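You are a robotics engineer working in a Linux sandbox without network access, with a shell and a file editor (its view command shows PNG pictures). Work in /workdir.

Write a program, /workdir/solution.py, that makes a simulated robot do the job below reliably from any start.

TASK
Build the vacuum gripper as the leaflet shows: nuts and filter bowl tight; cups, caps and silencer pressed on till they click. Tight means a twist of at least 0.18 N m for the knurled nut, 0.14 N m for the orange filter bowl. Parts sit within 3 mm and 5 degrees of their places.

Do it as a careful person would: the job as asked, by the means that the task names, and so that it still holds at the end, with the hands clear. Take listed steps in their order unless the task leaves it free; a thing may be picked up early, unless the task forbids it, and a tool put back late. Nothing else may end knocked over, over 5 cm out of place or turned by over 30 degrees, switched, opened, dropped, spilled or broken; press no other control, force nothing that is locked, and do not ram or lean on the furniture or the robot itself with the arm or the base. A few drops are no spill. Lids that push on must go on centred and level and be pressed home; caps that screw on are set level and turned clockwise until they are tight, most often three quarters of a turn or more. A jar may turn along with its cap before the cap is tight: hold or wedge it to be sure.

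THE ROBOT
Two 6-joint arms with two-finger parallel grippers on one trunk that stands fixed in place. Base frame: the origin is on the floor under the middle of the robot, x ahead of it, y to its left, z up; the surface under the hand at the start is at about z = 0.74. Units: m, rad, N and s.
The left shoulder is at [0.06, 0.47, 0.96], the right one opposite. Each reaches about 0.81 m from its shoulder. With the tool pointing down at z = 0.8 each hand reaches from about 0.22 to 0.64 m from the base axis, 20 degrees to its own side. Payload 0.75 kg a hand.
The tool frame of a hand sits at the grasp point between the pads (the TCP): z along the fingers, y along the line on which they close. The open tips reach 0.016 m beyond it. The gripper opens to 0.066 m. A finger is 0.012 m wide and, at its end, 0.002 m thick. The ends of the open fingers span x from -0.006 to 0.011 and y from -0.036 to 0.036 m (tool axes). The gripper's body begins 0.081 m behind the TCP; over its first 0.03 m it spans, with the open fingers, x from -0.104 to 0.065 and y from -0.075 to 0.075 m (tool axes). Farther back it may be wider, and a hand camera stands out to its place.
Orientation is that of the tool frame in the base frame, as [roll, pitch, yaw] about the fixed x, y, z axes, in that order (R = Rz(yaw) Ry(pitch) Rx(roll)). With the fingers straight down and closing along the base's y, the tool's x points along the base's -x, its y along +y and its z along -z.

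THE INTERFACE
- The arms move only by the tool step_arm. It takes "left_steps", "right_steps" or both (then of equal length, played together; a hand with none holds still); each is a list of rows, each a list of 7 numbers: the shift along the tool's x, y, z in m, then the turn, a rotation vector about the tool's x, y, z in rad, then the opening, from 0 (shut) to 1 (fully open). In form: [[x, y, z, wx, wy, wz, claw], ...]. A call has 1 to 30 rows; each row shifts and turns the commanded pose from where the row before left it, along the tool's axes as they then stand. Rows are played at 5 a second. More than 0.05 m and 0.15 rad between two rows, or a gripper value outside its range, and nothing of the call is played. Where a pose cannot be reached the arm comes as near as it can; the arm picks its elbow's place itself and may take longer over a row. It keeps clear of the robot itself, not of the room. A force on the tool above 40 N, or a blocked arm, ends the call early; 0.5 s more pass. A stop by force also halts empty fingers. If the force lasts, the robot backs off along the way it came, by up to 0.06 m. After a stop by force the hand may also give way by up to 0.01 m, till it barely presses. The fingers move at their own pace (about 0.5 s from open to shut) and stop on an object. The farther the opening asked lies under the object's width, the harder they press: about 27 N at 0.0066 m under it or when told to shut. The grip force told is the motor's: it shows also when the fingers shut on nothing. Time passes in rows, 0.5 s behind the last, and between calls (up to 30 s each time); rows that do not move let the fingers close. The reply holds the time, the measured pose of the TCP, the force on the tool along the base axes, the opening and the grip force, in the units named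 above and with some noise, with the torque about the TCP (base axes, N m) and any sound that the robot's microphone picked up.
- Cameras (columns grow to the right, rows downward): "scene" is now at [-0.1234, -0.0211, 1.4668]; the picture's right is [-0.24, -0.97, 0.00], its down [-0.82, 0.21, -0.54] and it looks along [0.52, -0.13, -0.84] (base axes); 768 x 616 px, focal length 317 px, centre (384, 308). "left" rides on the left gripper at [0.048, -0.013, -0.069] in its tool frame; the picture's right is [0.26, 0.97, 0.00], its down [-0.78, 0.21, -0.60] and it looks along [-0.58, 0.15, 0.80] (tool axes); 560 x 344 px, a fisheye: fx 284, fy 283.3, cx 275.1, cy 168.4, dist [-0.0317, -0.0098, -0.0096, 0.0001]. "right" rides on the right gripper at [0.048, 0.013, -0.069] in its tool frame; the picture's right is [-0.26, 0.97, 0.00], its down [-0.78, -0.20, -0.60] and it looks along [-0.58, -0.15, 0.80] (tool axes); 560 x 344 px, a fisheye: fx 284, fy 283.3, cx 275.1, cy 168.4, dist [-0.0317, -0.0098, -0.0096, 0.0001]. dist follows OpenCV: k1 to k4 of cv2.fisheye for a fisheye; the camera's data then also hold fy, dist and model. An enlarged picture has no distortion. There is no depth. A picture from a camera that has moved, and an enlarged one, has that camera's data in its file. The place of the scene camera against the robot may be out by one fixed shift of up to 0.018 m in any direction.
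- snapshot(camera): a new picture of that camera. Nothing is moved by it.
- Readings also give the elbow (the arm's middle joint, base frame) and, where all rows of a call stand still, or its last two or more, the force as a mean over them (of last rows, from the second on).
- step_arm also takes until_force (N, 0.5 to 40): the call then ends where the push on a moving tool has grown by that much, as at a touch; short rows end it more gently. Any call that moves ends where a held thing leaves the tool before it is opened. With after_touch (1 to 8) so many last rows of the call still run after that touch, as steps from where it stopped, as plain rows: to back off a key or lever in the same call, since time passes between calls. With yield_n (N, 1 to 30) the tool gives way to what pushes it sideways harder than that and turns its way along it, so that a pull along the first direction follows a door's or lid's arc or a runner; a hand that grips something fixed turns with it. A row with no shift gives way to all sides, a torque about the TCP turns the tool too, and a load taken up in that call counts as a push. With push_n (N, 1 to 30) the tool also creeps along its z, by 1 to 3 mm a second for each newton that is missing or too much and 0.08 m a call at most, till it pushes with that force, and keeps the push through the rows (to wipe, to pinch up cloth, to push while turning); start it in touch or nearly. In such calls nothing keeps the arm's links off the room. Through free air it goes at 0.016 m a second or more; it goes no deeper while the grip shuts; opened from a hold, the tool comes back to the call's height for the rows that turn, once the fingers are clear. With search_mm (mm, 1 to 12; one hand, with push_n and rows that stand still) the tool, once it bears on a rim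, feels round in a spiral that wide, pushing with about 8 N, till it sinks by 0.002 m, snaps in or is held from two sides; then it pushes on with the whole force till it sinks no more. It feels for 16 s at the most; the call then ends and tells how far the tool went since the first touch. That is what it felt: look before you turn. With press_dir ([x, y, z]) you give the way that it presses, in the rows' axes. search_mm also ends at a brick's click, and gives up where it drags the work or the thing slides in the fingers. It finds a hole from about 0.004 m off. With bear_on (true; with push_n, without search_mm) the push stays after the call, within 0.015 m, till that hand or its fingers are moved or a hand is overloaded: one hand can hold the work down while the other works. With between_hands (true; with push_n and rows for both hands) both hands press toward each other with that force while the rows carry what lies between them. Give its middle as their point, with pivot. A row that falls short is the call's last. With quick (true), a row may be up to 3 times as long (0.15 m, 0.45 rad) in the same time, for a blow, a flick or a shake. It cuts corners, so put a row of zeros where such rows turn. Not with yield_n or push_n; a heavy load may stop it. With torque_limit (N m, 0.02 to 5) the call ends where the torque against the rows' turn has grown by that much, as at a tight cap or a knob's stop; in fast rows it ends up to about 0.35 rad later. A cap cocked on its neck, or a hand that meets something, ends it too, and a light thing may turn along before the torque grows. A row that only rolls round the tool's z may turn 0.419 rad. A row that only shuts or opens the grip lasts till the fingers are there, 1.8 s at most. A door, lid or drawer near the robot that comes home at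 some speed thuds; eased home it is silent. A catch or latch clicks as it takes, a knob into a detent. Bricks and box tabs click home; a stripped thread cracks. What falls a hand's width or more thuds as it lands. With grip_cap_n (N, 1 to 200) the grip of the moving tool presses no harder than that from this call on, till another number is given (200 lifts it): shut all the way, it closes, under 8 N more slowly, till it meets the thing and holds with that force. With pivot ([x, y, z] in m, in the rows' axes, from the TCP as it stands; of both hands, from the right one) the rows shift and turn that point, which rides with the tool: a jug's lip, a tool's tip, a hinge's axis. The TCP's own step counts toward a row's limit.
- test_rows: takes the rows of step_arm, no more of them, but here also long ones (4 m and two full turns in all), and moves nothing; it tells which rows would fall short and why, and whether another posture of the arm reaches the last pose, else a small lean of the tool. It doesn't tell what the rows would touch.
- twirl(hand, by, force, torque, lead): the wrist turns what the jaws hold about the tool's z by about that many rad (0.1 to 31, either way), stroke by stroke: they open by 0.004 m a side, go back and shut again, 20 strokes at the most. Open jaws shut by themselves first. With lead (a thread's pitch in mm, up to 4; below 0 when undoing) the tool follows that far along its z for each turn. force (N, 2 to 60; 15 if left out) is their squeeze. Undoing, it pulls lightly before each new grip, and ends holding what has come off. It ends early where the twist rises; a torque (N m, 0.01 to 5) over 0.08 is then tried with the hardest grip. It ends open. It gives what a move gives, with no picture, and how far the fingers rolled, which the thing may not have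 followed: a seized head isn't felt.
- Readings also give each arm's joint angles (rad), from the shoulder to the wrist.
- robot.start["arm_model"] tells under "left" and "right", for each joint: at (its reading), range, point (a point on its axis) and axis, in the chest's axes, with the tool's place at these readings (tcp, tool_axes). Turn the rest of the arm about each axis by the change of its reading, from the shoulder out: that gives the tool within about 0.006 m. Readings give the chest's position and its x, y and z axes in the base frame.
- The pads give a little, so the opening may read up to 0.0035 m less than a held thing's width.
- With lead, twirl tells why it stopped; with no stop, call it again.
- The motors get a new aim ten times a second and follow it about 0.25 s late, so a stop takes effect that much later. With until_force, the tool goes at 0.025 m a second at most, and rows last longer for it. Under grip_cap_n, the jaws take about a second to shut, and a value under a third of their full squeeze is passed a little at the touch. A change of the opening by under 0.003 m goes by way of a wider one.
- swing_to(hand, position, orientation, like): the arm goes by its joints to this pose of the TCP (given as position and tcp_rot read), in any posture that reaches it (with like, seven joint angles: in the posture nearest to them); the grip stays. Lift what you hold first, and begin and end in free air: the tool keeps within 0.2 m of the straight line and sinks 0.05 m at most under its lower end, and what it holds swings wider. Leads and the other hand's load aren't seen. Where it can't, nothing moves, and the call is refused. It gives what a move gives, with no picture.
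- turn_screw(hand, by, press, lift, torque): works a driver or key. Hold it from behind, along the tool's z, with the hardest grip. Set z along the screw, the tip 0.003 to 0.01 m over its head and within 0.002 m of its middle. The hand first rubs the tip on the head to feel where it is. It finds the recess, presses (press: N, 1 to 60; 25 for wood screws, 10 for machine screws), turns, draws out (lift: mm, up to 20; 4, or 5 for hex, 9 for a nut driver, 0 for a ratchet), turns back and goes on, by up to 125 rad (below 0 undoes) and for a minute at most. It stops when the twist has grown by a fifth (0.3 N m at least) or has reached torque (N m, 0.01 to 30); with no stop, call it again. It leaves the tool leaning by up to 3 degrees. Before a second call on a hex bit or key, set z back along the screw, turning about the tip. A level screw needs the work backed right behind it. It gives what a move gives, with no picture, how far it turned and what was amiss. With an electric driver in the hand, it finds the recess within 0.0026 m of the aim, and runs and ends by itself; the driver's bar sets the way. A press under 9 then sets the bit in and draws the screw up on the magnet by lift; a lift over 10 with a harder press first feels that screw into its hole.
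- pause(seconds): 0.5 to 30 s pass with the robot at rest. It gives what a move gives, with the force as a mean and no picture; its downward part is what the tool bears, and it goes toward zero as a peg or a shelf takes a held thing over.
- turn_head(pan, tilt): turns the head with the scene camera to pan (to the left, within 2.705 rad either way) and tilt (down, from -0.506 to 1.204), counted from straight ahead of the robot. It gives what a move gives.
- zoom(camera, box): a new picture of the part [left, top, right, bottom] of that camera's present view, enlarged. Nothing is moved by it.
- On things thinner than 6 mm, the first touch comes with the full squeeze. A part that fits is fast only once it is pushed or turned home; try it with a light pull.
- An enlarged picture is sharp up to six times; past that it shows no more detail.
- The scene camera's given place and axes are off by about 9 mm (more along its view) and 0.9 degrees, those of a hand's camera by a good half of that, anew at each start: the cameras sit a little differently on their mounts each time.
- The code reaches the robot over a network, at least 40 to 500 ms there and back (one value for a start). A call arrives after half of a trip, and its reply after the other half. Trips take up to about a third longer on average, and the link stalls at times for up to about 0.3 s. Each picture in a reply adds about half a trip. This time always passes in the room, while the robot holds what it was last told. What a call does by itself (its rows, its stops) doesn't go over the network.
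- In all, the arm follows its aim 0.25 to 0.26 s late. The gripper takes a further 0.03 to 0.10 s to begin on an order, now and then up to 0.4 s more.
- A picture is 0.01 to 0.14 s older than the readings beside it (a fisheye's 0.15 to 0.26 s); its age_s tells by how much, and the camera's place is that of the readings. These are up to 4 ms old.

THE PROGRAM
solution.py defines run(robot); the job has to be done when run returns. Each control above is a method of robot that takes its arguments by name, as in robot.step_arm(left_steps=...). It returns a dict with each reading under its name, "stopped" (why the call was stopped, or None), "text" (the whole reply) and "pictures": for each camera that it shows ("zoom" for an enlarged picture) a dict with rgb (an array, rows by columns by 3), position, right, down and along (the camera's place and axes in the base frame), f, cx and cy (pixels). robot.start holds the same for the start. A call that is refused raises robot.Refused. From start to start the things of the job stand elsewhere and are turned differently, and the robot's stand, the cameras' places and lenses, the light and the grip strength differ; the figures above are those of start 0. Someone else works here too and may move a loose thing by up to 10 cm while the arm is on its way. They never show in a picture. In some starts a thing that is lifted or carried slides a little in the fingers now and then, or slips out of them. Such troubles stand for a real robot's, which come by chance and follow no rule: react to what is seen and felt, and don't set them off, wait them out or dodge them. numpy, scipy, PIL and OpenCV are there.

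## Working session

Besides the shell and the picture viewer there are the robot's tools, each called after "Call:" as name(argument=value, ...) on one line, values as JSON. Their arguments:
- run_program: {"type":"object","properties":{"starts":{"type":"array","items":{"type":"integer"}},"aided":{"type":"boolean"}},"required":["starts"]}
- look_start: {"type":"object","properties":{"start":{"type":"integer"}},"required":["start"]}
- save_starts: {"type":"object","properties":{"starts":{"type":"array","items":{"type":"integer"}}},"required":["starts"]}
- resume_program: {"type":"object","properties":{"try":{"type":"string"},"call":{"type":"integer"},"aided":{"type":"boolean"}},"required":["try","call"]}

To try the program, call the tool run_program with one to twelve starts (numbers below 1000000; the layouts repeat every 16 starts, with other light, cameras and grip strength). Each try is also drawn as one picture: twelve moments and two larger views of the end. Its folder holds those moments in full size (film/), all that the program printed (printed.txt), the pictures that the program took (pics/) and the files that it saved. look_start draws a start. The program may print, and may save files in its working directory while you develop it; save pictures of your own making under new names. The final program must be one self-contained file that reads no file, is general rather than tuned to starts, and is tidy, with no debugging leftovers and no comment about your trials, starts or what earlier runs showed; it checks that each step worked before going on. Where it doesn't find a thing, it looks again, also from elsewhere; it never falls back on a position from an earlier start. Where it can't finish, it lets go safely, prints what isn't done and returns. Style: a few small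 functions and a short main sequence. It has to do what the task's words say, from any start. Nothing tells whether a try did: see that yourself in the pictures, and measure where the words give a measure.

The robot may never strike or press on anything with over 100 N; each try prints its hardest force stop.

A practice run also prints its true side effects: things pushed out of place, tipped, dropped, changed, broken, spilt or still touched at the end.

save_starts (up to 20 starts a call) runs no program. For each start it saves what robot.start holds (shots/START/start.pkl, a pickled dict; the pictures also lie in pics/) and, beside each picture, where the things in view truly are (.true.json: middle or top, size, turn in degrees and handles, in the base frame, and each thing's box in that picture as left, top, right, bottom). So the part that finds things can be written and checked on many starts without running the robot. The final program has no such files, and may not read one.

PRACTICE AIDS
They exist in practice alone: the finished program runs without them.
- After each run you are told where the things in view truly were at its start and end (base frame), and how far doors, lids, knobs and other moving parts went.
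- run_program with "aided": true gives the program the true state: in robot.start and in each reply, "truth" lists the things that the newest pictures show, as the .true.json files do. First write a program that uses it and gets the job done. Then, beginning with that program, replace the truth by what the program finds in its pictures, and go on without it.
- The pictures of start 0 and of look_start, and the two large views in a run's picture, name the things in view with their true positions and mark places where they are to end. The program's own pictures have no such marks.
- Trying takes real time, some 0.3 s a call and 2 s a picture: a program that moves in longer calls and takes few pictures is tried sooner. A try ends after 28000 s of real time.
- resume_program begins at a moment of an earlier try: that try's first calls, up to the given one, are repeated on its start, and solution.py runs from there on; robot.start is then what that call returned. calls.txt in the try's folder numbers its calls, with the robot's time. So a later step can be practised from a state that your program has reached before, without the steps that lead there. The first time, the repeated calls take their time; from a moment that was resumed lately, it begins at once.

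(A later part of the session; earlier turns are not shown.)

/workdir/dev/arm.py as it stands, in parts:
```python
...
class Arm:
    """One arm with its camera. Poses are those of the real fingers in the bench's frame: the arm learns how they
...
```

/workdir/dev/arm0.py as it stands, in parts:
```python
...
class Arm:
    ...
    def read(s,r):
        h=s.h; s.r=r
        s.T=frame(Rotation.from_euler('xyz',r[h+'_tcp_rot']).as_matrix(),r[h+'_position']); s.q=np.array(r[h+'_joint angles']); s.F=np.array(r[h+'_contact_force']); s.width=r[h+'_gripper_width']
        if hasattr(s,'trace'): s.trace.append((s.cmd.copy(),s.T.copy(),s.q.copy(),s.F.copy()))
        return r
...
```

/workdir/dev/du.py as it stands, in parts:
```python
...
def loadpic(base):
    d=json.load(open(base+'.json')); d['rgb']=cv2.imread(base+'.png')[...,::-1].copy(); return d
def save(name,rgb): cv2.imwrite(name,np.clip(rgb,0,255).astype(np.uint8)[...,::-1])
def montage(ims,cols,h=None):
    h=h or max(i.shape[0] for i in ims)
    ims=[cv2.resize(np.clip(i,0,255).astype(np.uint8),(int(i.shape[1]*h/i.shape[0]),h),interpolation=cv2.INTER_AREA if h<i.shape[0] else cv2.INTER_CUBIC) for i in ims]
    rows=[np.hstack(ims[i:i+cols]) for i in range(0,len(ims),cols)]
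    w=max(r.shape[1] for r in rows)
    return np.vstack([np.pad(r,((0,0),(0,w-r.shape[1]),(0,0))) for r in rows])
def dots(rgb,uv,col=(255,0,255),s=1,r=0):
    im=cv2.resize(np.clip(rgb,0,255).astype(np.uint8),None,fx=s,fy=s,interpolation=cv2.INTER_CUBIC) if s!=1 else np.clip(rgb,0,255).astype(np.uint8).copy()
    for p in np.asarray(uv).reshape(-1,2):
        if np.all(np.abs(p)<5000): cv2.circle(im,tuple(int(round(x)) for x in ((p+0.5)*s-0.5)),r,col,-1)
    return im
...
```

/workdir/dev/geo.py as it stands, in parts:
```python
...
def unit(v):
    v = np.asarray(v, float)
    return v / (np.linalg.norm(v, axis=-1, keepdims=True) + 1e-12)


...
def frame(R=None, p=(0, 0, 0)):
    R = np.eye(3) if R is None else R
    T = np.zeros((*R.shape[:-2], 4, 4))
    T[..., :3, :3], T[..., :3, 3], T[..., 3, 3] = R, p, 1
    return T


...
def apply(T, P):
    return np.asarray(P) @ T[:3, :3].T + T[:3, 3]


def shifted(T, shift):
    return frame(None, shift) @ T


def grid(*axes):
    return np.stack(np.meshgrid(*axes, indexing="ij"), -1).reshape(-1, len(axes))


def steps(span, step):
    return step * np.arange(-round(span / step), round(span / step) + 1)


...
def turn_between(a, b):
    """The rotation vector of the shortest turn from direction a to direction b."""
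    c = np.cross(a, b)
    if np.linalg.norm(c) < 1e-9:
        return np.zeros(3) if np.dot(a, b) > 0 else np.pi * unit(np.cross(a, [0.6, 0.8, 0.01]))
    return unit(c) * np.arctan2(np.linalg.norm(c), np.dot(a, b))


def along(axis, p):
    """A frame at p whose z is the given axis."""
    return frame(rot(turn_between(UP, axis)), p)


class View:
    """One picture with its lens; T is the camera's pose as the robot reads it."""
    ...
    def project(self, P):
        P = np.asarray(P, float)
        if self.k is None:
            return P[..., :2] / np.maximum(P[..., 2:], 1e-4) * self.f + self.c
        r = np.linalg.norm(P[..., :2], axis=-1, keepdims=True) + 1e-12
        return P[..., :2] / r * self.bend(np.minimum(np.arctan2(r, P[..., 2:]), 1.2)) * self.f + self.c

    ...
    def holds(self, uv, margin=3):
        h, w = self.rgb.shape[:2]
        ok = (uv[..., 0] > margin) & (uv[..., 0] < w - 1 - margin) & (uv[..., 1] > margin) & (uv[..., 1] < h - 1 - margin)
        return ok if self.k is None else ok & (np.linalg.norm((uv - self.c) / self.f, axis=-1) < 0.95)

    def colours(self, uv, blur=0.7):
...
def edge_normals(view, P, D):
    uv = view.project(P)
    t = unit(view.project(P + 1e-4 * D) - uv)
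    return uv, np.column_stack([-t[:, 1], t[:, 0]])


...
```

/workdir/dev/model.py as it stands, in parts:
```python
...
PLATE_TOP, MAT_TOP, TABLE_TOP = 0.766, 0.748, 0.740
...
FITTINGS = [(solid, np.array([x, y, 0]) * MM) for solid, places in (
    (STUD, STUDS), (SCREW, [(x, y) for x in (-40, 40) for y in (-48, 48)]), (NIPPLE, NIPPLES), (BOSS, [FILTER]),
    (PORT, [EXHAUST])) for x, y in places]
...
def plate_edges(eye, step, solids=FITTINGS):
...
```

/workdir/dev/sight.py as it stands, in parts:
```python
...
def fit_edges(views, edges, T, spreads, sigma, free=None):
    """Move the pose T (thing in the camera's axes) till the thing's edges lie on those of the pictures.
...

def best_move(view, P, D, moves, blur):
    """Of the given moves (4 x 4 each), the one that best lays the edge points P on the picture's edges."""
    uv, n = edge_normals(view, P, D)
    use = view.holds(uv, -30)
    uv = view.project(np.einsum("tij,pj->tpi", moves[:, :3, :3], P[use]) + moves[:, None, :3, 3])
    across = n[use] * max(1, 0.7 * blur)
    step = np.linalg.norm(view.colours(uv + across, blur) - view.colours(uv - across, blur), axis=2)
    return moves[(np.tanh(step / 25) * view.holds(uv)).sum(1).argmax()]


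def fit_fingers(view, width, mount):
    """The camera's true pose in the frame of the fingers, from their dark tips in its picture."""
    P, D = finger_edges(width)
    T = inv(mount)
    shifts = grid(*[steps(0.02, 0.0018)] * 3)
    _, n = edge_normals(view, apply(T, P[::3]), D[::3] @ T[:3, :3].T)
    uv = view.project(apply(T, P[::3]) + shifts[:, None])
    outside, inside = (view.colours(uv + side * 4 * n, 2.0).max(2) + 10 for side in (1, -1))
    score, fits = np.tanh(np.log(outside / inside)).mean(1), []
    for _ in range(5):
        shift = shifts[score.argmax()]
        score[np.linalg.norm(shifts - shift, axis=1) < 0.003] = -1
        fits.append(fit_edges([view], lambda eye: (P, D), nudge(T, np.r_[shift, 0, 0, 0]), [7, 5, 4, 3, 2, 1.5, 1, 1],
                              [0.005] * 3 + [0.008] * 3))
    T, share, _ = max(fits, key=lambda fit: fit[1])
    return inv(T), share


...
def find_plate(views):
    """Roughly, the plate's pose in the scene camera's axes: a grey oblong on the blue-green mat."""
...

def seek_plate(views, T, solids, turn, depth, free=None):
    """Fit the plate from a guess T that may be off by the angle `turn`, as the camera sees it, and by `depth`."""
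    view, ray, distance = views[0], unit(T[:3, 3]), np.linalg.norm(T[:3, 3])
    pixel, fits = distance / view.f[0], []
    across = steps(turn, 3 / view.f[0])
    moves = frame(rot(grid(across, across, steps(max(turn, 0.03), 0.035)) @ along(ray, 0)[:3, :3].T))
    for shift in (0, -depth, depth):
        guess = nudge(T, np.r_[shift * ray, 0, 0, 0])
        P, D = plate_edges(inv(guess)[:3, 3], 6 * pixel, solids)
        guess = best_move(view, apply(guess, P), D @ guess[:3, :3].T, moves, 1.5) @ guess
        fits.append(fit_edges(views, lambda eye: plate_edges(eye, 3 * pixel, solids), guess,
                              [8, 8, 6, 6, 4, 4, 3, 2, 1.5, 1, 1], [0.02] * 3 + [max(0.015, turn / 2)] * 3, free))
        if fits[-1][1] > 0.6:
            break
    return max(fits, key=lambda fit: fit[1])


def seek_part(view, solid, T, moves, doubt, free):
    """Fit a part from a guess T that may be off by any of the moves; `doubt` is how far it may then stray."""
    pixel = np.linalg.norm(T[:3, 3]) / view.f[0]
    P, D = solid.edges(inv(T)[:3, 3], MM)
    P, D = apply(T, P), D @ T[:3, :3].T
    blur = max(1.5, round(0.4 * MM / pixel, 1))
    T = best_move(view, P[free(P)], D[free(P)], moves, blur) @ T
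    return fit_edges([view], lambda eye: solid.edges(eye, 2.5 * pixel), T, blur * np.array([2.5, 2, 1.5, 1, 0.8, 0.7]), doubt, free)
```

```bash
cd /workdir/dev; cat bench.py plan.py job.py
```

```text
from arm import *

# ---------------------------------------------------------------- what is on the bench

TURNS = np.arange(0, 2 * np.pi, np.pi / 24)


class Part:
    def __init__(self, kind, pose):
        self.kind, self.pose = kind, pose

    @property
    def middle(self):
        return apply(self.pose, self.kind.solid.middle)

    def post(self):
        """The upright cylinder that holds the part: x, y, radius, top."""
        solid, cos = self.kind.solid, abs(self.pose[2, 2])
        sin = np.sqrt(max(0, 1 - cos ** 2))
        return [*self.middle[:2], min(solid.reach, solid.radius + sin * solid.high / 2),
                self.middle[2] + cos * solid.high / 2 + sin * solid.radius]


def grasps(kind, leans):
    """Poses of the hand in a part's frame, for each lean of the fingers to its axis and each turn about it."""
    R = tool_axes(TURNS, np.array(leans)[..., None])
    return frame(R, UP * kind.hold - PAD * R[..., 2])


class Bench:
    def __init__(self):
        self.plate, self.loose, self.fitted = None, [], []

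    def solids(self):
        return FITTINGS + [(part.kind.solid, (inv(self.plate) @ part.pose)[:3, 3]) for part in self.fitted]

    def floor(self, P):
        local = apply(inv(self.plate), P)[..., :2]
        return np.where((np.abs(local) < PLATE_HALF + 0.01).all(-1), PLATE_TOP,
                        np.where((np.abs(local - MAT_MIDDLE) < MAT_HALF + 0.002).all(-1), MAT_TOP, TABLE_TOP))

    def posts(self, but=None):
        """Everything that stands up, as upright cylinders: x, y, radius, top."""
        posts = [[*apply(self.plate, p)[:2], solid.radius, PLATE_TOP + solid.high] for solid, p in FITTINGS if solid.high > 0.003]
        posts += [[*apply(self.plate, [x, y, 0])[:2], radius, MAT_TOP + high] for x, y, radius, high in PEGS]
        return np.array(posts + [part.post() for part in self.loose + self.fitted if part is not but])

    def room(self, hands, points, margins, but=None):
        """For each pose of the hand, by how much its points keep more than their margins from everything."""
        P = np.einsum("nij,pj->npi", hands[:, :3, :3], points) + hands[:, None, :3, 3]
        n, p = np.nonzero(P[..., 2] < 0.84)
        P, margins, room = P[n, p], margins[p], np.full(len(hands), 0.02)
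        np.minimum.at(room, n, P[:, 2] - self.floor(P) - margins)
        for x, y, radius, top in self.posts(but):
            near = (P[:, 2] < top + 0.03) & (np.abs(P[:, 0] - x) < radius + 0.03) & (np.abs(P[:, 1] - y) < radius + 0.03)
            beside = np.hypot(P[near, 0] - x, P[near, 1] - y) - radius - 0.002
            np.minimum.at(room, n[near], np.maximum(beside, P[near, 2] - top) - margins[near])
        return room

    def cost(self, arm, hands, width, but=None):
        """How unhandy each pose is; infinite where the arm cannot take it or the hand has no room."""
        flat = hands.reshape(-1, 4, 4)
        cost = np.maximum(arm.strain(flat), arm.strain(shifted(flat, 0.035 * UP)))
        able = (cost < 1) & (flat[:, 2, 2] < -0.5)
        room = self.room(flat[able], *hand_points(width, np.sign(arm.mount[1, 3])), but)
        cost[~able] = np.inf
        cost[able] = np.where(room > 0, cost[able] ** 2 + 2 * np.exp(-room / 0.003), np.inf)
        return cost.reshape(hands.shape[:-2])
from bench import *

# ---------------------------------------------------------------- choosing holds

LEANS = steps(2.4, 0.1)
JAW_ROOM = 0.014


def hold_costs(bench, arm, part, pose, leans=LEANS, jaw_room=JAW_ROOM):
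    """The hand's poses round the part at this pose, by lean and turn, and how unhandy each is."""
    hands, width = pose @ grasps(part.kind, leans), part.kind.width + jaw_room
    tips = np.einsum("...ij,pj->...pi", hands[..., :3, :], grid([-0.005, 0.005], [-width / 2, width / 2], [0.0163], [1]))
    lift = np.clip((bench.floor(tips) + 0.0015 - tips[..., 2]).max(-1), 0, 0.004)
    hands[..., 2, 3] += lift
    return hands, bench.cost(arm, hands, width, part) + 2 * (1 + hands[..., 2, 2]) + 6 * hands[..., 2, 1] ** 2 + 300 * lift


def lean_costs(bench, part, pose, jaw_room=JAW_ROOM):
    """For each arm and lean, the cost of the handiest hold on the part at this pose."""
    return np.array([hold_costs(bench, arm, part, pose, LEANS, jaw_room)[1].min(1) for arm in bench.arms])


def free_spots(bench, part):
    """Clear places on the mat: one handy for each arm and one for both."""
    spots = apply(bench.plate, grid(steps(0.36, 0.01), MAT_MIDDLE[1] + steps(0.12, 0.01), [MAT_TOP - PLATE_TOP]))
    posts = bench.posts(part)
    clear = (np.linalg.norm(spots[:, None, :2] - posts[:, :2], axis=2) - posts[:, 2]).min(1)
    clear = np.minimum(clear, (np.abs(apply(inv(bench.plate), spots)[:, :2]) - PLATE_HALF - 0.01).max(1))
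    crowded = 8 * np.maximum(0, 0.055 + part.kind.solid.radius - clear)
    left, right = (np.linalg.norm((spots - arm.shoulder)[:, :2], axis=1) for arm in bench.arms)
    return [spots[(crowded + off).argmin()] for off in (np.maximum(left, right), abs(left - 0.46), abs(right - 0.46))]


def resting(kind, tilt, heading, spot):
    """The pose of a part that rests at this tilt with its middle over the spot."""
    R = about(2, heading) @ about(1, tilt)
    r, z = kind.solid.profile.T
    return frame(R, spot - R @ kind.solid.middle * [1, 1, 0] - UP * (z * np.cos(tilt) - r * np.sin(tilt)).min())


def next_move(bench, part, seat):
    """The first of the moves that bring the part to its seat: cost of them all, arm, lean and where to put it."""
    here, poses, costs = lean_costs(bench, part, part.pose), [seat], [lean_costs(bench, part, seat, 0.008)]
    onward = [0.0]
    for tilt, headings in ((None, []), (0, [0]), (part.kind.lying, TURNS[::4])):
        for spot in free_spots(bench, part) if len(headings) else []:
            for heading in headings:
                poses.append(resting(part.kind, tilt, heading, spot))
                costs.append(lean_costs(bench, part, poses[-1]))
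        onward = np.r_[0, np.full(len(poses) - 1, np.inf)]
        between = (np.array(costs)[:, None] + costs).min((2, 3)) + 3
        for _ in range(3):
            onward = np.minimum(onward, (between + onward).min(1))
        total = here + costs + onward[:, None, None]
        if np.isfinite(total.min()):
            place, arm, lean = np.unravel_index(total.argmin(), total.shape)
            return total.min(), bench.arms[arm], LEANS[lean], poses[place]
    return np.inf, None, None, None
from plan import *

# ---------------------------------------------------------------- looking with the hands


def log(*a):
    pass


def doubt_in(R, shift, turn):
    """A covariance in a camera's axes, from how far a thing may shift along and turn about the axes R."""
    axes = np.kron(np.eye(2), R)
    return axes @ np.diag(np.r_[shift, turn] ** 2) @ axes.T


def look_at_plate(bench, arm, off=0.0):
    """Take a picture, and learn from the plate in it where the hand is; the guess may be `off` by this angle."""
    view, guess, solids = arm.snapshot(), inv(arm.eye) @ bench.plate, bench.solids()
    if off:
        seen, share, doubt = seek_plate([view], guess, solids, off, 0.015, arm.sees_past_load)
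    else:
        seen, share, doubt = fit_edges([view], lambda eye: plate_edges(eye, 0.0012, solids), guess, [6, 5, 4, 3, 2, 1.5, 1, 1],
                                       [0.005] * 3 + [0.03] * 3, arm.sees_past_load)
    x=gap(arm.hand,bench.plate@inv(seen)@inv(arm.mount)); log('  plate view',round(share,2),x[:3]*1000,np.degrees(x[3:]),'sd',np.sqrt(np.diag(doubt))[:3]*1000)
    if share > 0.45:
        arm.learn(bench.plate, seen, doubt)
    return view


def look_at_part(arm, part):
    """Find the part near where it should be, and give the share of its edges that were seen."""
    to_eye, solid = inv(arm.eye), part.kind.solid
    middle, R = apply(to_eye, part.middle), to_eye[:3, :3]
    view = arm.zoom(arm.lens.project(middle), min(330, 570 * (solid.reach + 0.016) / np.linalg.norm(middle)))
    moves = frame(None, np.zeros(3)) + np.zeros((41 * 41, 1, 1))
    moves[:, :3, 3] = grid(steps(0.012, 0.0006), steps(0.012, 0.0006), [0]) @ R.T
    tilt = 0.01 if part.pose[2, 2] > 0.999 else 0.15
    seen, share, _ = seek_part(view, solid, to_eye @ part.pose, moves, doubt_in(R, [0.003, 0.003, 0.0015], [tilt] * 3), arm.sees)
    x=gap(part.pose,arm.eye@seen); log('  part view',round(share,2),x[:3]*1000,np.degrees(x[3:]))
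    if share > 0.5:
        part.pose = arm.eye @ seen
    return share


def look_at_load(arm, view):
    """Find how the part sits between the fingers."""
    to_eye, slips = inv(arm.mount), grid(steps(0.006, 0.00075), steps(0.006, 0.00075), steps(0.3, 0.075))
    pads = to_eye @ frame(None, UP * PAD)
    moves = pads @ frame(about(1, slips[:, 2]), slips[:, [0, 0, 1]] * [1, 0, 1]) @ inv(pads)
    doubt = doubt_in(to_eye[:3, :3], [0.002, 0.0004, 0.002], [0.01, 0.05, 0.01])
    seen, share, C = seek_part(view, arm.load.kind.solid, to_eye @ arm.held, moves, doubt, arm.sees)
    x=gap(arm.held,arm.mount@seen); log('  load view',round(share,2),x[:3]*1000,np.degrees(x[3:]),'sd',np.sqrt(np.diag(C))*1000)
    if share < 0.4:
        raise Trouble(f"the {arm.load.kind.name} is not in the hand")
    arm.held = arm.mount @ seen


# ---------------------------------------------------------------- handling parts


def best_hold(bench, arm, part, lean, near=None):
    hands, cost = hold_costs(bench, arm, part, part.pose, [lean])
    if near is not None:
        cost = cost + 3 - np.einsum("...ij,ij", hands[..., :3, :3], near[:3, :3])
    if not np.isfinite(cost.min()):
        raise Trouble(f"there is no hold on the {part.kind.name}")
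    return hands[0, cost.argmin()]


def pick(bench, arm, part, lean):
    kind, hand = part.kind, best_hold(bench, arm, part, lean)
    arm.opening = 0.066
    arm.travel(arm.raised(hand, max(0.04, 0.82 - hand[2, 3])))
    if look_at_part(arm, part) < 0.5:
        raise Trouble(f"the {kind.name} is not where it was")
    hand = best_hold(bench, arm, part, lean, hand)
    arm.opening = kind.width + JAW_ROOM
    arm.settle(shifted(hand, 0.015 * UP), -0.015 * UP, 0.0012)
    arm.move(hand, pace=0.04)
    m=arm.miss(hand); log('  pick miss',m[:3]*1000,np.degrees(m[3:]),len(arm.trace)); arm.trace.clear()
    arm.grip(0)
    arm.held = inv(arm.hand) @ part.pose
    arm.held[1, 3] -= apply(arm.held, UP * kind.hold)[1]
    log('  width',arm.width,arm.reply[arm.side+'_finger_force'],'held',apply(arm.held, UP * kind.hold)*1000)
    if abs(arm.width - kind.width + 0.0015) > 0.004:
        raise Trouble(f"the fingers missed the {kind.name}")
    arm.load = part
    bench.loose.remove(part)


def hand_for(bench, arm, pose, near=None):
    """The handiest pose of the hand that puts its load at this pose, turned any way about its own axis."""
    hands = pose @ frame(about(2, np.arange(0, 2 * np.pi, 0.03))) @ inv(arm.held)
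    if near is not None:
        return hands[np.einsum("nij,ij->n", hands[:, :3, :3], near[:3, :3]).argmax()]
    cost = bench.cost(arm, hands, arm.load.kind.width + 0.008) + 6 * hands[:, 2, 1] ** 2
    if not np.isfinite(cost.min()):
        raise Trouble(f"the {arm.load.kind.name} sits badly in the hand")
    return hands[cost.argmin()]


def let_go(arm):
    part = arm.load
    part.pose = arm.hand @ arm.held
    arm.grip(part.kind.width + 0.008)
    arm.load = None
    return part


def line_up(bench, arm, seat):
    """Bring the load to rest just over its seat's fitting; give the hand's pose for having it home."""
    over = UP * (arm.load.kind.way_in + 0.009)
    hand = hand_for(bench, arm, seat)
    arm.travel(shifted(hand, over + 0.008 * UP))
    for _ in range(3):
        look_at_load(arm, look_at_plate(bench, arm))
        hand = hand_for(bench, arm, seat, hand)
        m=arm.miss(shifted(hand, over)); log('  line-up miss',m[:3]*1000,np.degrees(m[3:]),len(arm.trace)); arm.trace.clear()
        if _ and np.linalg.norm(m[:2]) < 0.001:
            break
        arm.settle(shifted(hand, over), -0.015 * UP)
    return hand


def set_down(bench, arm, pose):
    hand = hand_for(bench, arm, pose)
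    arm.travel(shifted(hand, 0.04 * UP))
    look_at_load(arm, arm.snapshot())
    hand = hand_for(bench, arm, pose, hand)
    arm.move(shifted(hand, 0.01 * UP), pace=0.06)
    arm.lag = arm.aim - arm.q
    arm.move(shifted(hand, -0.002 * UP), pace=0.03)
    m=arm.miss(hand); log('  set down miss',m[:3]*1000)
    part = let_go(arm)
    part.pose = shifted(pose, (part.middle - Part(part.kind, pose).middle) * [1, 1, 0])
    bench.loose.append(part)
```

```bash
cd /workdir/dev; cat base.py exp_job1.py du.py feas.py; cat ../solution.py; ls ../runs; cat ../runs/016_start4/log.txt; ls ../runs/016_start4 ../runs/016_start4/pics
```

```text
import job
from job import *
import pickle,time
LOG=open('log.txt','w')
def log(*a): print(*a,file=LOG,flush=True)
job.log=log
np.set_printoptions(precision=2,suppress=True,linewidth=170)
NAMES={k.name.split()[-1]:k for k in KINDS}
class Spy:
    def __init__(s,robot): s.robot=robot; s.start=robot.start; s.Refused=robot.Refused; s.n=0; s.loud=False; s.truth=None; s.clock=0
    def __getattr__(s,name):
        def call(**kw):
            r=getattr(s.robot,name)(**kw); s.n+=1; s.clock=r.get('clock',s.clock)
            if r.get('truth'): s.truth=r['truth']['things'] if isinstance(r['truth'],dict) else r['truth']
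            lines=[l for l in r['text'].split('\n') if l.strip() and not any(l.startswith(k) for k in ('left_','right_','clock','chest','head pan','left joints','right joints','stopped in'))]
            if name not in ('snapshot','zoom') and (s.loud or r.get('stopped') or 'ound' in r['text'] or 'short' in r['text'] or 'push_n' in kw or name=='twirl'): log('   #',s.n,name,{k:v for k,v in kw.items() if not isinstance(v,list) and k!='hand'},(r.get('stopped') or '')[:150],'|',' '.join(lines)[:500])
            return r
        return call
def scene_zoom(robot,middle,w=128):
    h=w*616/768; u,v=middle
    return View(robot.zoom(camera='scene',box=[float(x) for x in (u-w/2,v-h/2,u+w/2,v+h/2)])['pictures']['zoom'])
def park_pose(arm):
    s=np.sign(arm.shoulder[1]); return frame(tool_axes(0.4*s,0),[0.30,0.58*s,1.02])
def setup(robot):
    b=Bench(); b.robot=robot
    b.arms=[Arm(robot,h,frame(None,[0.5,0,0.76])) for h in ('left','right')]
    for a in b.arms:
        a.swing(park_pose(a)); a.grip(0.04); a.mount,sh=fit_fingers(a.zoom((275,172),330),a.width,a.mount); log('fingers',sh,a.mount[:3,3]*1000); a.opening=0.066
    robot.turn_head(pan=0,tilt=0.9)
    b.scene=v=View(robot.snapshot(camera='scene')['pictures']['scene'])
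    T=find_plate([v]); z=scene_zoom(robot,v.project(T[:3,3])); T,sh,_=seek_plate([z],T,FITTINGS,0.015,0.025)
    W=z.T@T; b.plate=frame(rot([0,0,np.arctan2(W[1,0],W[0,0])]),[*W[:2,3],PLATE_TOP]); b.eye=b.plate@inv(T); log('plate',sh,W[:3,3])
    return b
def best_view(b,a,p,turn,tilt,roll,dist,spare):
    o=grid(turn+steps(0.4,0.2),tilt+steps(0.4,0.1),[roll]); H=a.viewpoint(p,tool_axes(a.heading(p)+o[:,0],o[:,1],o[:,2]),dist)
    c=b.cost(a,shifted(H,[0,0,-spare]),0.066)+np.where(a.strain(H)<1,0,np.inf)+10*((o-[turn,tilt,roll])**2).sum(1)
    return H[c.argmin()] if np.isfinite(c.min()) else None
def calibrate(b,a):
    p=b.plate[:3,3]
    for i,(turn,tilt,roll,dist) in enumerate(((0,0.4,0,0.24),(0.6,0.5,0.5,0.21),(-0.6,0.5,-0.5,0.21),(0,0.2,1.5,0.19),(0,0.2,-1.5,0.19),(0,0.7,0,0.2))):
        H=best_view(b,a,p,turn,tilt,roll,dist,0.04 if i==0 else 0.025)
        if H is None: log('no view',i); continue
        if i==0: a.swing(a.raised(H))
        a.travel(H); a.play([a.aim]); look_at_plate(b,a,(0.15,0.06,0.05,0.05,0.05,0.03)[i])
    log('cal',a.errors*1000)
    a.move(a.raised(a.hand)); a.swing(park_pose(a))
def true_parts(b,start):
    P=pickle.load(open('/workdir/dev/trueplates.pkl','rb'))[start%16]; b.W=b.plate@inv(P)
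    t=b.robot.start['truth']; t=t['things'] if isinstance(t,dict) else t
    for x in t:
        k=NAMES[x['name'].split()[-1]]; Rm=about(2,np.radians(x['yaw']-90))@about(1,np.radians(x['tilt'])); b.loose.append(Part(k,b.W@frame(Rm,x['centre']-Rm@k.solid.middle)))
def true_of(b,part):
    c=[t for t in b.robot.truth or [] if t['name'].split()[-1]==part.kind.name.split()[-1]]
    if not c: return None
    t=min(c,key=lambda t:np.linalg.norm(apply(b.W,t['centre'])-part.middle))
    return np.round(apply(inv(b.plate)@b.W,t['centre'])*1000-[0,0,part.kind.solid.high*500],1).tolist(),t['yaw'],t['tilt'],{k:v for k,v in t.items() if k not in ('name','centre','yaw','tilt','size','box','foot_top_z')}
import sys,os; sys.path.insert(0,'/workdir/dev')
from base import *
def use(b,arm):
    for a in b.arms:
        if a is not arm and np.linalg.norm(a.miss(park_pose(a))[:3])>0.1: a.move(a.raised(a.hand,0.04),a.raised(a.hand)); a.swing(park_pose(a))
def screw(b,a,part):
    k=part.kind
    hands,cost=hold_costs(b,a,part,part.pose,[0.0],0.008)
    for i in range(4):
        if abs(a.hand[2,2])<0.995: log('tilted: no twirl'); break
        r=b.robot.twirl(hand=a.side,by=3.2,force=15,lead=1.5); a.note(r); a.opening=a.width
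        a.snapshot(); log('  twirl',true_of(b,part),'hand z',a.hand[2,3]*1000,'torque',r[a.side+'_ft_torque'])
    if abs(a.hand[2,2])>0.995:
        r=b.robot.twirl(hand=a.side,by=12,force=15,lead=1.5,torque=0.25); a.note(r); a.opening=a.width
        a.snapshot(); log('  twirl',true_of(b,part),'hand z',a.hand[2,3]*1000,'torque',r[a.side+'_ft_torque'])
    a.aim=a.q+a.lag
def fit(b,kind,seat):
    for _ in range(3):
        parts=[p for p in b.loose if p.kind is kind and p.pose[2,2]>0.99]
        if not parts: return
        cost,a,lean,pose,p=min(((*next_move(b,p,seat),p) for p in parts),key=lambda m:m[0])
        if a is None: return
        if kind.finish=='screw' and abs(lean)<0.35 and np.isfinite(hold_costs(b,a,p,seat,[0.],.008)[1].min()+hold_costs(b,a,p,p.pose,[0.])[1].min()): lean=0
        log(b.robot.n,round(b.robot.clock),kind.name,a.side,round(lean,1),'seat' if pose is seat else 'relay',(inv(b.plate)@pose)[:2,3]*1000)
        use(b,a); pick(b,a,p,lean)
        if pose is seat: break
        set_down(b,a,pose)
    hand=line_up(b,a,seat); f0=a.force
    a.press(22 if kind.finish=='click' else 10,search_mm=4)
    p.pose=a.hand@a.held; a.snapshot(); log('  pressed: miss',a.miss(hand)[:3]*1000,'force',a.force-f0,true_of(b,p))
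    if kind.finish=='screw': screw(b,a,p)
    let_go(a); p.pose=seat; b.fitted.append(p)
    a.move(a.raised(a.hand,0.03),a.raised(a.hand)); a.swing(a.hand); a.snapshot(); log('  after',true_of(b,p))
def run(robot):
    robot=Spy(robot); b=setup(robot); true_parts(b,int(os.getcwd().split('start')[-1]))
    for a in b.arms: calibrate(b,a)
    for kind in KINDS:
        seats=sorted((b.plate@frame(None,p) for p in kind.seats),key=lambda T:-min(np.linalg.norm(T[:3,3]-a.shoulder) for a in b.arms))
        for seat in seats[-2:]: fit(b,kind,seat)
    use(b,None)
import sys,json,glob,pickle,cv2,numpy as np
sys.path.insert(0,'/workdir/dev')
np.set_printoptions(precision=2,suppress=True,linewidth=170)
def loadpic(base):
    d=json.load(open(base+'.json')); d['rgb']=cv2.imread(base+'.png')[...,::-1].copy(); return d
def save(name,rgb): cv2.imwrite(name,np.clip(rgb,0,255).astype(np.uint8)[...,::-1])
def montage(ims,cols,h=None):
    h=h or max(i.shape[0] for i in ims)
    ims=[cv2.resize(np.clip(i,0,255).astype(np.uint8),(int(i.shape[1]*h/i.shape[0]),h),interpolation=cv2.INTER_AREA if h<i.shape[0] else cv2.INTER_CUBIC) for i in ims]
    rows=[np.hstack(ims[i:i+cols]) for i in range(0,len(ims),cols)]
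    w=max(r.shape[1] for r in rows)
    return np.vstack([np.pad(r,((0,0),(0,w-r.shape[1]),(0,0))) for r in rows])
def dots(rgb,uv,col=(255,0,255),s=1,r=0):
    im=cv2.resize(np.clip(rgb,0,255).astype(np.uint8),None,fx=s,fy=s,interpolation=cv2.INTER_CUBIC) if s!=1 else np.clip(rgb,0,255).astype(np.uint8).copy()
    for p in np.asarray(uv).reshape(-1,2):
        if np.all(np.abs(p)<5000): cv2.circle(im,tuple(int(round(x)) for x in ((p+0.5)*s-0.5)),r,col,-1)
    return im
def lastrun(k=1): return sorted(glob.glob('/workdir/runs/*'))[-k]
import sys,time; sys.path.insert(0,'/workdir/dev')
from du import *
from plan import *
class R: pass
NAMES={k.name.split()[-1]:k for k in KINDS}
def fake(s):
    r=R(); r.start=pickle.load(open(f'/workdir/shots/{s}/start.pkl','rb'))
    v=View(r.start['pictures']['scene'])
    t=json.load(open(glob.glob(f'/workdir/shots/{s}/pics/*scene.true.json')[0])); t=t['things'] if isinstance(t,dict) else t
    T=v.T@find_plate([v]); b=Bench(); b.plate=pickle.load(open('/workdir/dev/trueplates.pkl','rb'))[s]
    b.arms=[Arm(r,h,b.plate) for h in ('left','right')]
    for x in t:
        k=NAMES[x['name'].split()[-1]]; Rm=about(2,np.radians(x['yaw']-90))@about(1,np.radians(x['tilt'])); b.loose.append(Part(k,frame(Rm,x['centre']-Rm@k.solid.middle)))
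    return b
if __name__=='__main__':
  for s in map(int,sys.argv[1:]):
    b=fake(s); out=[]; t0=time.time()
    for k in KINDS:
        seats=sorted((b.plate@frame(None,p) for p in k.seats),key=lambda T:-min(np.linalg.norm(T[:3,3]-a.shoulder) for a in b.arms))
        for seat in seats:
            parts=[p for p in b.loose if p.kind is k]
            if not parts: continue
            txt=''
            m=min(((*next_move(b,p,seat),p) for p in parts),key=lambda m:m[0]); p=m[-1]
            for _ in range(4):
                if m[1] is None: txt+='NONE'+str(lean_costs(b,p,seat,.008).min(1))+str(lean_costs(b,p,p.pose).min(1))+str(p.middle); break
                txt+=f'{m[1].side[0]}{m[2]:.1f}'; p.pose=m[3]
                if m[3] is seat: txt+=f'({m[0]:.1f})'; break
                txt+='>'; m=next_move(b,p,seat)
            p.pose=seat; b.loose.remove(p); b.fitted.append(p); out.append(k.name[-4:]+':'+txt)
    print(s,b.plate[:2,3],round(time.time()-t0),' '.join(out),flush=True)
import sys,os; sys.path.insert(0,'/workdir/dev')
from base import *
def run(robot):
    robot=Spy(robot); D=[]
    for side,p,tilt in (('left',[0.5,0.0,0.87],0.45),('right',[0.45,-0.15,0.87],0.0)):
        a=Arm(robot,side,frame(None,[0.5,0,0.76])); s=1 if side=='left' else -1
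        if side=='left':
            o=Arm(robot,'right',frame(None,[0.5,0,0.76])); o.swing(park_pose(o))
        H=frame(tool_axes(a.heading(np.array(p)),tilt),p); a.swing(H); q0=a.aim.copy()
        def rec(tag): D.append((side,tag,robot.clock,a.aim.copy(),a.q.copy(),np.array(a.reply[side+'_joint angles']),a.force.copy()))
        def rows(*qs): a.play([np.array(q) for q in qs],pace=0.24)
        W=np.array([1,1,-1,1,1,1.])
        rows(q0-0.04*W,q0-0.04*W); rec('start')
        for k in list(range(-40,40,2))+list(range(40,-42,-2)): rows(q0+k*0.001*W); rec('stair')
        for n in (1,3,8):
            for i in range(4):
                rows(q0-0.05*W,q0-0.05*W,*[q0-0.05*W*(1-(j+1)/n) for j in range(n)]); rec(f'run{n}')
                if i==0:
                    for _ in range(2): a.note(robot.pause(seconds=0.5)); rec(f'run{n}p')
        for sg in (1,-1,1,-1):
            rows(q0+0.05*sg*W,*[q0+W*sg*0.04*(1-j/14)*(-1)**(j+1) for j in range(14) for _ in range(2)],q0); rec('dither')
        a.swing(park_pose(a))
    pickle.dump(D,open('D.pkl','wb'))
002_start0
003_start0
004_start0
005_start13
006_start13
007_start13
008_start13
009_start0
009_start1
009_start10
009_start12
009_start2
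009_start6
010_start12
010_start6
011_start12
012_start12
013_start12
014_start12
015_start10
015_start12
015_start6
015_start9
016_start12
016_start4
017_start12
fingers 1.0 [ 38.84 -15.03 -61.14]
fingers 0.9794922 [ 39.84  15.48 -63.06]
plate 0.8509639 [ 0.52 -0.18  0.79]
  plate view 0.4 [13.65 -5.4   0.28] [-0.24 -9.34  0.81] sd [0.21 0.28 0.72]
  plate view 0.31 [  8.39  -3.77 -11.99] [-0.54  1.68  1.49] sd [0.2  0.19 0.65]
  plate view 0.21 [7.8  5.77 1.37] [-0.77  0.27  4.4 ] sd [0.25 0.27 0.83]
no view 3
no view 4
  plate view 0.21 [-6.6  11.01  4.97] [2.82 0.01 0.36] sd [0.26 0.27 0.96]
cal [ 0.   0.   0.   0.   0.   0.   0.   0.   0.   0.   0.   0.   3.3  0.  -1.   0.   0.   0. ]
  plate view 0.77 [29.74 -0.85 -0.57] [-0.27 -2.7   3.5 ] sd [0.12 0.17 0.46]
  plate view 0.78 [ 0.73 -0.83  0.98] [ 0.12 -0.39 -0.16] sd [0.11 0.17 0.46]
  plate view 0.77 [ 0.8  -0.08  0.1 ] [-0.04  0.27 -0.15] sd [0.12 0.13 0.39]
  plate view 0.76 [-0.73  0.54 -0.63] [-0.16 -0.26  0.04] sd [0.1  0.12 0.31]
  plate view 0.77 [0.13 0.39 0.33] [-0.17  0.06  0.03] sd [0.1  0.14 0.37]
  plate view 0.78 [-0.12  0.11 -0.08] [ 0.06  0.11 -0.05] sd [0.11 0.15 0.38]
cal [ 21.5   -3.38  -2.72  -2.14  -0.98   5.33  -1.59   1.49  -2.18 -12.38 -36.52 -49.13   3.47   0.49  -0.7   -0.47   1.88  -3.52]
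45 76 filter cartridge left -0.5 relay [-170.   -77.5]
  part view 0.03 [-10.08   7.54  -0.04] [ 0.    0.02 -0.  ]
../runs/016_start4:
calls.txt
film
film.png
log.txt
pics
printed.txt
solution.py

../runs/016_start4/pics:
000_left.json
000_left.png
000_right.json
000_right.png
000_scene.json
000_scene.png
003_zoom.json
003_zoom.png
007_zoom.json
007_zoom.png
009_scene.json
009_scene.png
010_zoom.json
010_zoom.png
015_left.json
015_left.png
019_left.json
019_left.png
023_left.json
023_left.png
027_left.json
027_left.png
034_right.json
034_right.png
038_right.json
038_right.png
042_right.json
042_right.png
046_right.json
046_right.png
050_right.json
050_right.png
054_right.json
054_right.png
060_zoom.json
060_zoom.png
```

View /workdir/start0/pics/000_scene.png

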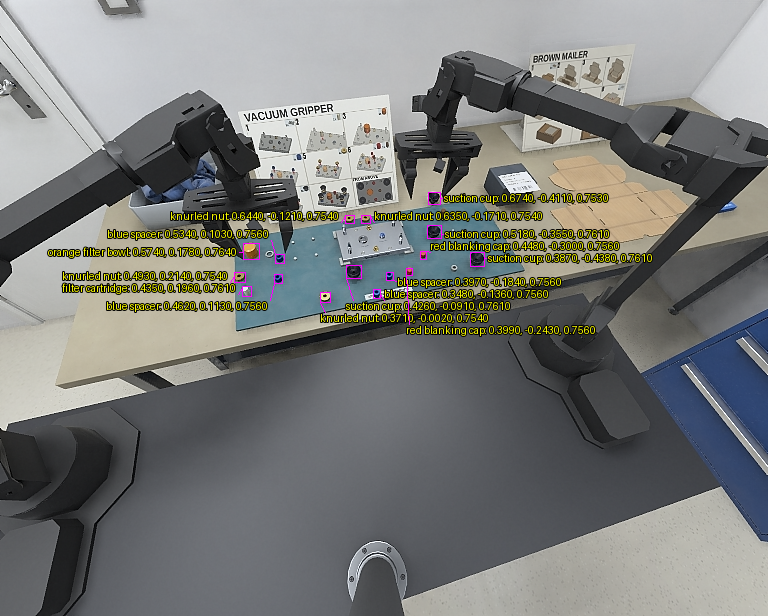

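```bash
cd /workdir/dev; cat > /tmp/v.py <<'E'
import sys; sys.path.insert(0,'/workdir/dev')
from du import *
r='/workdir/runs/016_start4/pics/'
ims=[loadpic(r+n)['rgb'] for n in ('015_left','019_left','023_left','027_left','034_right','038_right')]
save('/tmp/a.png',montage(ims,2))
E
python3 /tmp/v.py; cat ../runs/016_start4/pics/015_left.json; head -30 ../runs/016_start4/calls.txt | cut -c1-220
```

```text
{"position": [0.3777, -0.0184, 0.893], "right": [0.6677, 0.7309, -0.1412], "down": [0.3537, -0.1445, 0.9241], "along": [0.655, -0.667, -0.355], "f": 284.0, "cx": 275.1, "cy": 168.4, "fy": 283.3, "dist": [-0.0317, -0.0098, -0.0096, 0.0001], "model": "fisheye", "age_s": 0.214}1 2.5 s swing_to
2 3.7 s step_arm
3 4.0 s zoom
4 6.1 s swing_to
5 7.2 s step_arm
6 7.5 s zoom
7 9.2 s turn_head
8 9.4 s snapshot
9 10.0 s zoom
10 13.1 s swing_to
11 14.6 s step_arm
12 15.6 s step_arm
13 15.8 s snapshot
14 22.7 s step_arm
15 23.7 s step_arm
16 24.0 s snapshot
17 28.0 s step_arm
18 29.0 s step_arm
19 29.2 s snapshot
20 32.3 s step_arm
21 33.2 s step_arm
22 33.5 s snapshot
23 35.2 s step_arm
24 37.8 s swing_to
25 39.9 s swing_to
26 41.5 s step_arm
27 42.4 s step_arm
28 42.7 s snapshot
29 48.0 s step_arm
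30 49.0 s step_arm
```

View /tmp/a.png

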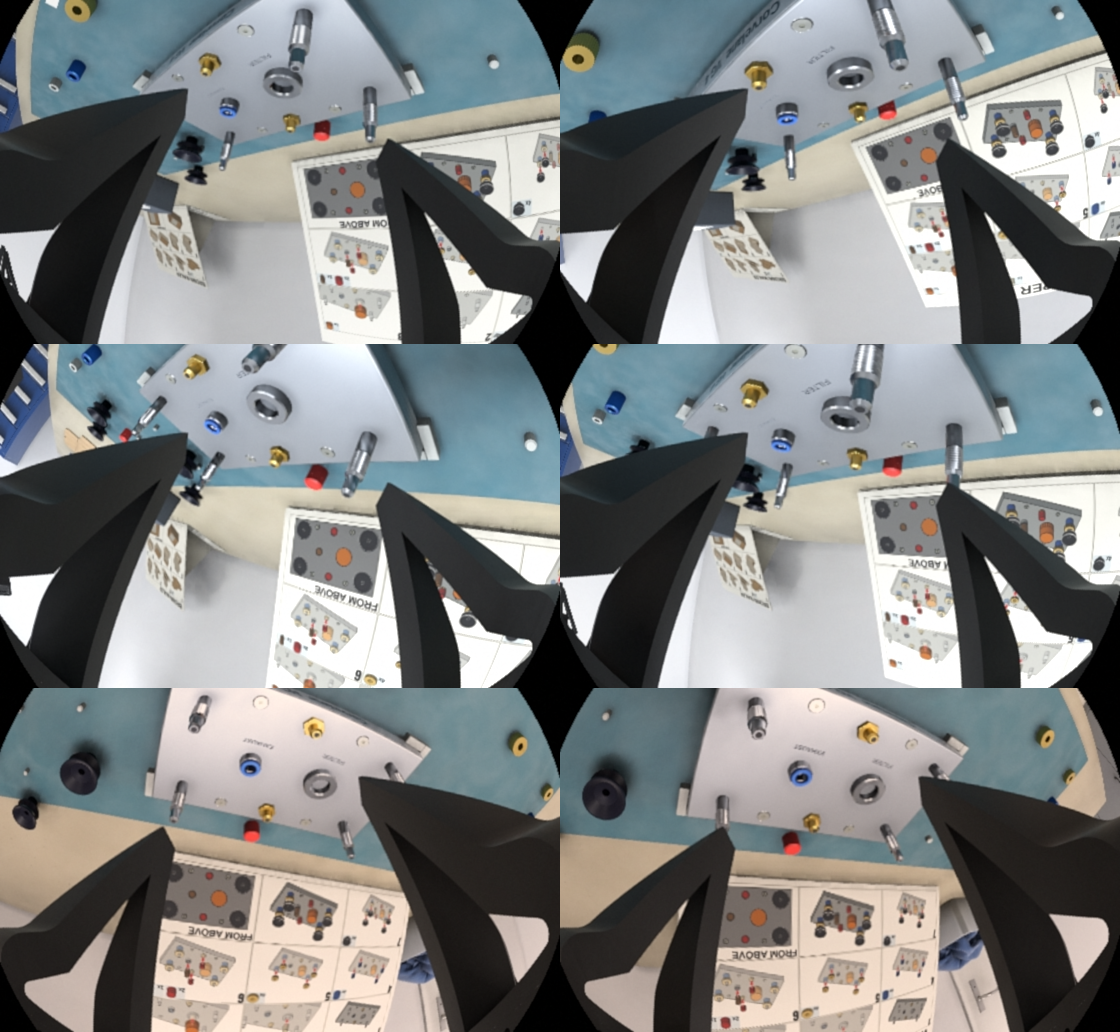

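```bash
cd /workdir/dev; cat > /tmp/j.py <<'E'
import sys; sys.path.insert(0,'/workdir/dev')
from du import *
D=pickle.load(open('/workdir/runs/017_start12/D.pkl','rb'))
np.set_printoptions(precision=0,suppress=True,linewidth=200)
for side in ('left','right'):
    S=[d for d in D if d[0]==side and d[1]=='stair']
    L=np.array([d[3]-d[4] for d in S])*1000
    for j in range(6): print(side,j,' '.join(f'{x:.0f}' for x in L[::2,j]))
    F=np.array([d[6] for d in S]); print('fz',' '.join(f'{x:.0f}' for x in F[::2,2]))
    for d in D:
        if d[0]==side and d[1] in('run3','dither'): print(d[1],(d[3]-d[4])*1000,d[6])
E
python3 /tmp/j.py
cat > /tmp/s.py <<'E'
import sys,time; sys.path.insert(0,'/workdir/dev')
from du import *
from arm import *
print({s:np.round(P[:2,3],3).tolist() for s,P in pickle.load(open('/workdir/dev/trueplates.pkl','rb')).items()})
E
python3 /tmp/s.py
```

```text
left 0 5 4 3 4 2 2 1 4 4 3 3 5 3 3 3 6 3 3 3 3 5 1 -3 -2 -2 0 -1 -2 -2 -3 -1 -2 -1 -2 -2 -3 -2 -4 -3 -2 -3
left 1 -44 -37 -32 -28 -24 -19 -15 -11 -10 -9 -9 -6 -5 -6 -8 -5 -4 -4 -11 -8 -8 -13 -18 -22 -26 -30 -33 -36 -39 -38 -41 -42 -45 -44 -41 -39 -42 -40 -43 -44 -39
left 2 4 -5 -11 -7 -11 -16 -19 -17 -10 -10 -11 -16 -18 -18 -18 -20 -21 -19 -5 -7 -9 -5 4 5 -11 -4 -7 -3 -9 -12 -8 -5 1 -2 -5 -10 -4 -8 -4 2 -10
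left 3 -7 -1 3 -0 2 4 8 0 3 5 4 -2 3 6 8 -3 1 5 4 8 1 -1 -4 -1 -7 -8 -6 -0 -6 -6 -7 0 -3 -1 -2 -2 -4 -2 -6 -3 1
left 4 -10 -0 5 -4 1 4 7 4 -4 -3 6 4 1 3 4 6 8 3 -10 -7 -6 -10 -15 -13 5 -2 -2 -6 1 4 -1 -2 -9 -4 -5 1 -6 -1 -6 -8 4
left 5 4 6 4 5 -2 -1 -3 4 4 5 2 6 1 3 0 3 2 3 -3 1 5 2 -3 -3 1 -1 -1 -7 -5 4 5 2 3 1 -1 -2 -2 -2 -1 -2 -3
fz -4 -3 -3 -3 -1 0 1 -1 1 -0 4 2 2 1 0 1 1 0 0 3 2 2 1 1 -1 -1 -3 -3 -4 -4 -5 -4 -5 -4 -5 -4 -4 -4 -6 -4 -4
run3 [  3.  -3. -19.  -1.   1.   9.] [-13.  12.  -0.]
run3 [  2.  -5. -15.   3.  -2.   4.] [-13.  13.   1.]
run3 [  0. -13.  -5.   8.  -3.   6.] [-14.  14.   0.]
run3 [  2. -13. -10.   1.   4.   5.] [-13.  13.   0.]
dither [  0. -30.  -2.   1. -11.   1.] [-6.  5. -3.]
dither [  0. -31.  -1.  -0.  -9.   2.] [ 5. -5. -2.]
dither [  1. -23.   0.  -4. -11.   5.] [-10.  12.  -1.]
dither [ -0. -29.   2.   2. -13.   3.] [-4.  4. -2.]
right 0 2 1 4 3 3 1 2 -0 2 4 3 3 1 1 4 0 1 4 0 2 2 -3 -2 -1 -3 -2 0 -3 -3 -3 -0 -1 -0 -1 -3 -4 -3 0 -1 -1 -1
right 1 -38 -33 -29 -25 -19 -16 -10 -8 -4 -2 -9 -6 -7 -5 -2 -2 -3 -7 -5 -6 -4 -11 -17 -21 -24 -28 -32 -35 -35 -38 -33 -36 -39 -38 -38 -36 -38 -33 -33 -36 -39
right 2 3 -2 -5 -9 -14 -12 -8 -12 -17 -17 -6 -9 -11 -13 -18 -18 -18 -12 -14 -10 -15 -6 -5 -0 2 -10 -4 -6 -4 -1 -6 -3 1 -0 -1 -1 -1 -8 -10 -3 -0
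right 3 -3 2 -0 4 3 3 1 5 3 3 2 3 4 8 -3 3 6 1 4 -1 2 -2 -6 2 -2 -3 -9 -6 -4 -2 -6 -5 -5 -2 -3 -1 -0 -4 -5 -4 -4
right 4 -6 -0 -1 2 5 -0 -3 6 0 4 -6 1 -0 2 6 5 5 2 4 -0 4 -3 1 -4 -8 3 -3 -1 -3 -6 -1 -3 -7 -3 -2 -6 -7 -0 1 -5 -8
right 5 -7 -1 3 6 8 -1 3 2 3 4 3 5 -2 -2 3 -1 2 6 -3 -2 1 -3 -6 -4 -4 -3 -0 -5 -1 -3 -3 2 -1 -2 -3 -1 -2 -1 -4 -1 -3
fz -3 -4 -4 -4 -3 -1 1 1 2 1 1 2 0 1 -0 1 1 -1 0 -0 0 0 0 1 0 -2 -3 -3 -4 -4 -4 -6 -4 -3 -4 -4 -3 -3 -4 -4 -4
run3 [ -0.   1. -25.   6.  10.   1.] [-10.  -8.  -0.]
run3 [  1.  -1. -27.   4.  16.   4.] [-10.  -8.   0.]
run3 [ -1.  -3. -20.   8.   6.   4.] [-10.  -8.   1.]
run3 [ -0.  -2. -19.   4.   7.   4.] [-10.  -8.   0.]
dither [ -5. -24.  -6.   4.   2.  -4.] [ 6.  6. -0.]
dither [  1. -26.  -4.  -2.   3.  -0.] [ 9.  8. -0.]
dither [ -2. -20.  -0.  -2.  -3.  -3.] [6. 4. 2.]
dither [ -3. -28.  -6.   4.   2.  -6.] [ 3.  3. -2.]
{0: [0.531, -0.169], 1: [0.532, -0.02], 2: [0.482, -0.069], 3: [0.476, -0.02], 4: [0.483, -0.17], 5: [0.474, -0.119], 6: [0.483, -0.07], 7: [0.433, -0.02], 8: [0.473, -0.069], 9: [0.482, -0.169], 10: [0.482, -0.07], 11: [0.482, -0.119], 12: [0.481, -0.07], 13: [0.481, -0.02], 14: [0.482, -0.069], 15: [0.472, 0.029]}
```

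```bash
cd /workdir/dev; python3 - <<'E'
import re
s=open('sight.py').read()
a=s.index('def best_move'); b=s.index('def fit_fingers')
s=s[:a]+'''def best_moves(view, P, D, moves, blur, count=1):
    """Of the given moves (4 x 4 each), those that best lay the edge points P on the picture's edges, each in its own way."""
    uv, n = edge_normals(view, P, D)
    use = view.holds(uv, -30)
    uv = view.project(np.einsum("tij,pj->tpi", moves[:, :3, :3], P[use], optimize=True) + moves[:, None, :3, 3])
    across = n[use] * max(1, 0.7 * blur)
    step = np.linalg.norm(view.colours(uv + across, blur) - view.colours(uv - across, blur), axis=2)
    score, best = (np.tanh(step / 25) * view.holds(uv)).sum(1), []
    for _ in range(count):
        best.append(score.argmax())
        score[((uv - uv[best[-1]]) ** 2).sum((1, 2)) <= use.sum() * (4 * blur) ** 2] = -1
    return moves[best]


'''+s[b:]
a=s.index('def seek_plate'); b=s.index('def seek_part')
s=s[:a]+'''def seek_plate(view, T, solids, turn, shift, free=None):
    """Fit the plate from a guess T that may be off by the angle `turn`, as the camera sees it, and by `shift`."""
    ray, pixel, fits = unit(T[:3, 3]), np.linalg.norm(T[:3, 3]) / view.f[0], []
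    across, axes = steps(turn, 3 / view.f[0]), along(ray, 0)[:3, :3]
    moves = frame(rot(grid(across, across, steps(max(turn, 0.03), 0.035)) @ axes.T))
    for way in (np.zeros(3), *axes.T[::-1], *-axes.T[::-1]):
        guess = shifted(T, shift * way)
        guess = frame(rot(turn_between(guess[:3, 3], ray))) @ guess
        P, D = plate_edges(inv(guess)[:3, 3], 6 * pixel, solids)
        for move in best_moves(view, apply(guess, P), D @ guess[:3, :3].T, moves, 1.5, 3):
            fits.append(fit_edges([view], lambda eye: plate_edges(eye, 3 * pixel, solids), move @ guess,
                                  [8, 8, 6, 6, 4, 4, 3, 2, 1.5, 1, 1], [0.02] * 3 + [max(0.015, turn / 2)] * 3, free))
            if fits[-1][1] > 0.65:
                return fits[-1]
    return max(fits, key=lambda fit: fit[1])


'''+s[b:]
s=s.replace("T = best_move(view, P[free(P)], D[free(P)], moves, blur) @ T","T = best_moves(view, P[free(P)], D[free(P)], moves, blur)[0] @ T")
open('sight.py','w').write(s)
E
cat > /tmp/c.py <<'E'
import sys,time; sys.path.insert(0,'/workdir/dev')
from du import *
from arm import *
r='/workdir/runs/016_start4/pics/'
v=View(loadpic(r+'009_scene')); z=View(loadpic(r+'010_zoom'))
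T=find_plate([v]); T,sh,_=seek_plate(z,T,FITTINGS,0.015,0.025); W=z.T@T
plate=frame(rot([0,0,np.arctan2(W[1,0],W[0,0])]),[*W[:2,3],PLATE_TOP]); print(sh,W[:3,3])
class R: pass
rb=R(); rb.start=pickle.load(open('/workdir/shots/4/start.pkl','rb'))
a=Arm(rb,'left',plate); nom=a.mount.copy()
a.mount,sh=fit_fingers(View(loadpic(r+'003_zoom')),0.04,a.mount); print(sh,a.mount[:3,3])
ims=[]
for n in ('015','019','023','027'):
    w=View(loadpic(r+n+'_left')); eye=w.T@inv(nom)@a.mount; a.width=0.066
    t=time.time(); seen,sh,_=seek_plate(w,inv(eye)@plate,FITTINGS,0.15,0.025,a.sees); x=gap(eye,plate@inv(seen)); print(n,sh,x[:3]*1000,np.degrees(x[3:]),time.time()-t)
    P,_=plate_edges(inv(seen)[:3,3],0.002); P0,_=plate_edges(inv(seen)[:3,3],0.002)
    ims.append(dots(dots(w.rgb,w.project(apply(inv(eye)@plate,P)),(255,255,0)),w.project(apply(seen,P))))
save('/tmp/a.png',montage(ims,2))
E
python3 /tmp/c.py
```

```text
0.8545711 [ 0.52 -0.18  0.79]
1.0 [ 0.04 -0.02 -0.06]
015 0.74937373 [29.1  -6.97  0.4 ] [-0.99 -0.05  0.53] 1.495384931564331
019 0.7859958 [27.92 -7.8  -0.54] [-1.    0.42  0.01] 6.996449947357178
023 0.78841776 [30.89 -6.21  0.83] [-0.6  -0.1   1.03] 8.764095067977905
027 0.7899098 [29.64 -6.82  0.59] [-0.97  0.09  0.52] 8.873957395553589
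```

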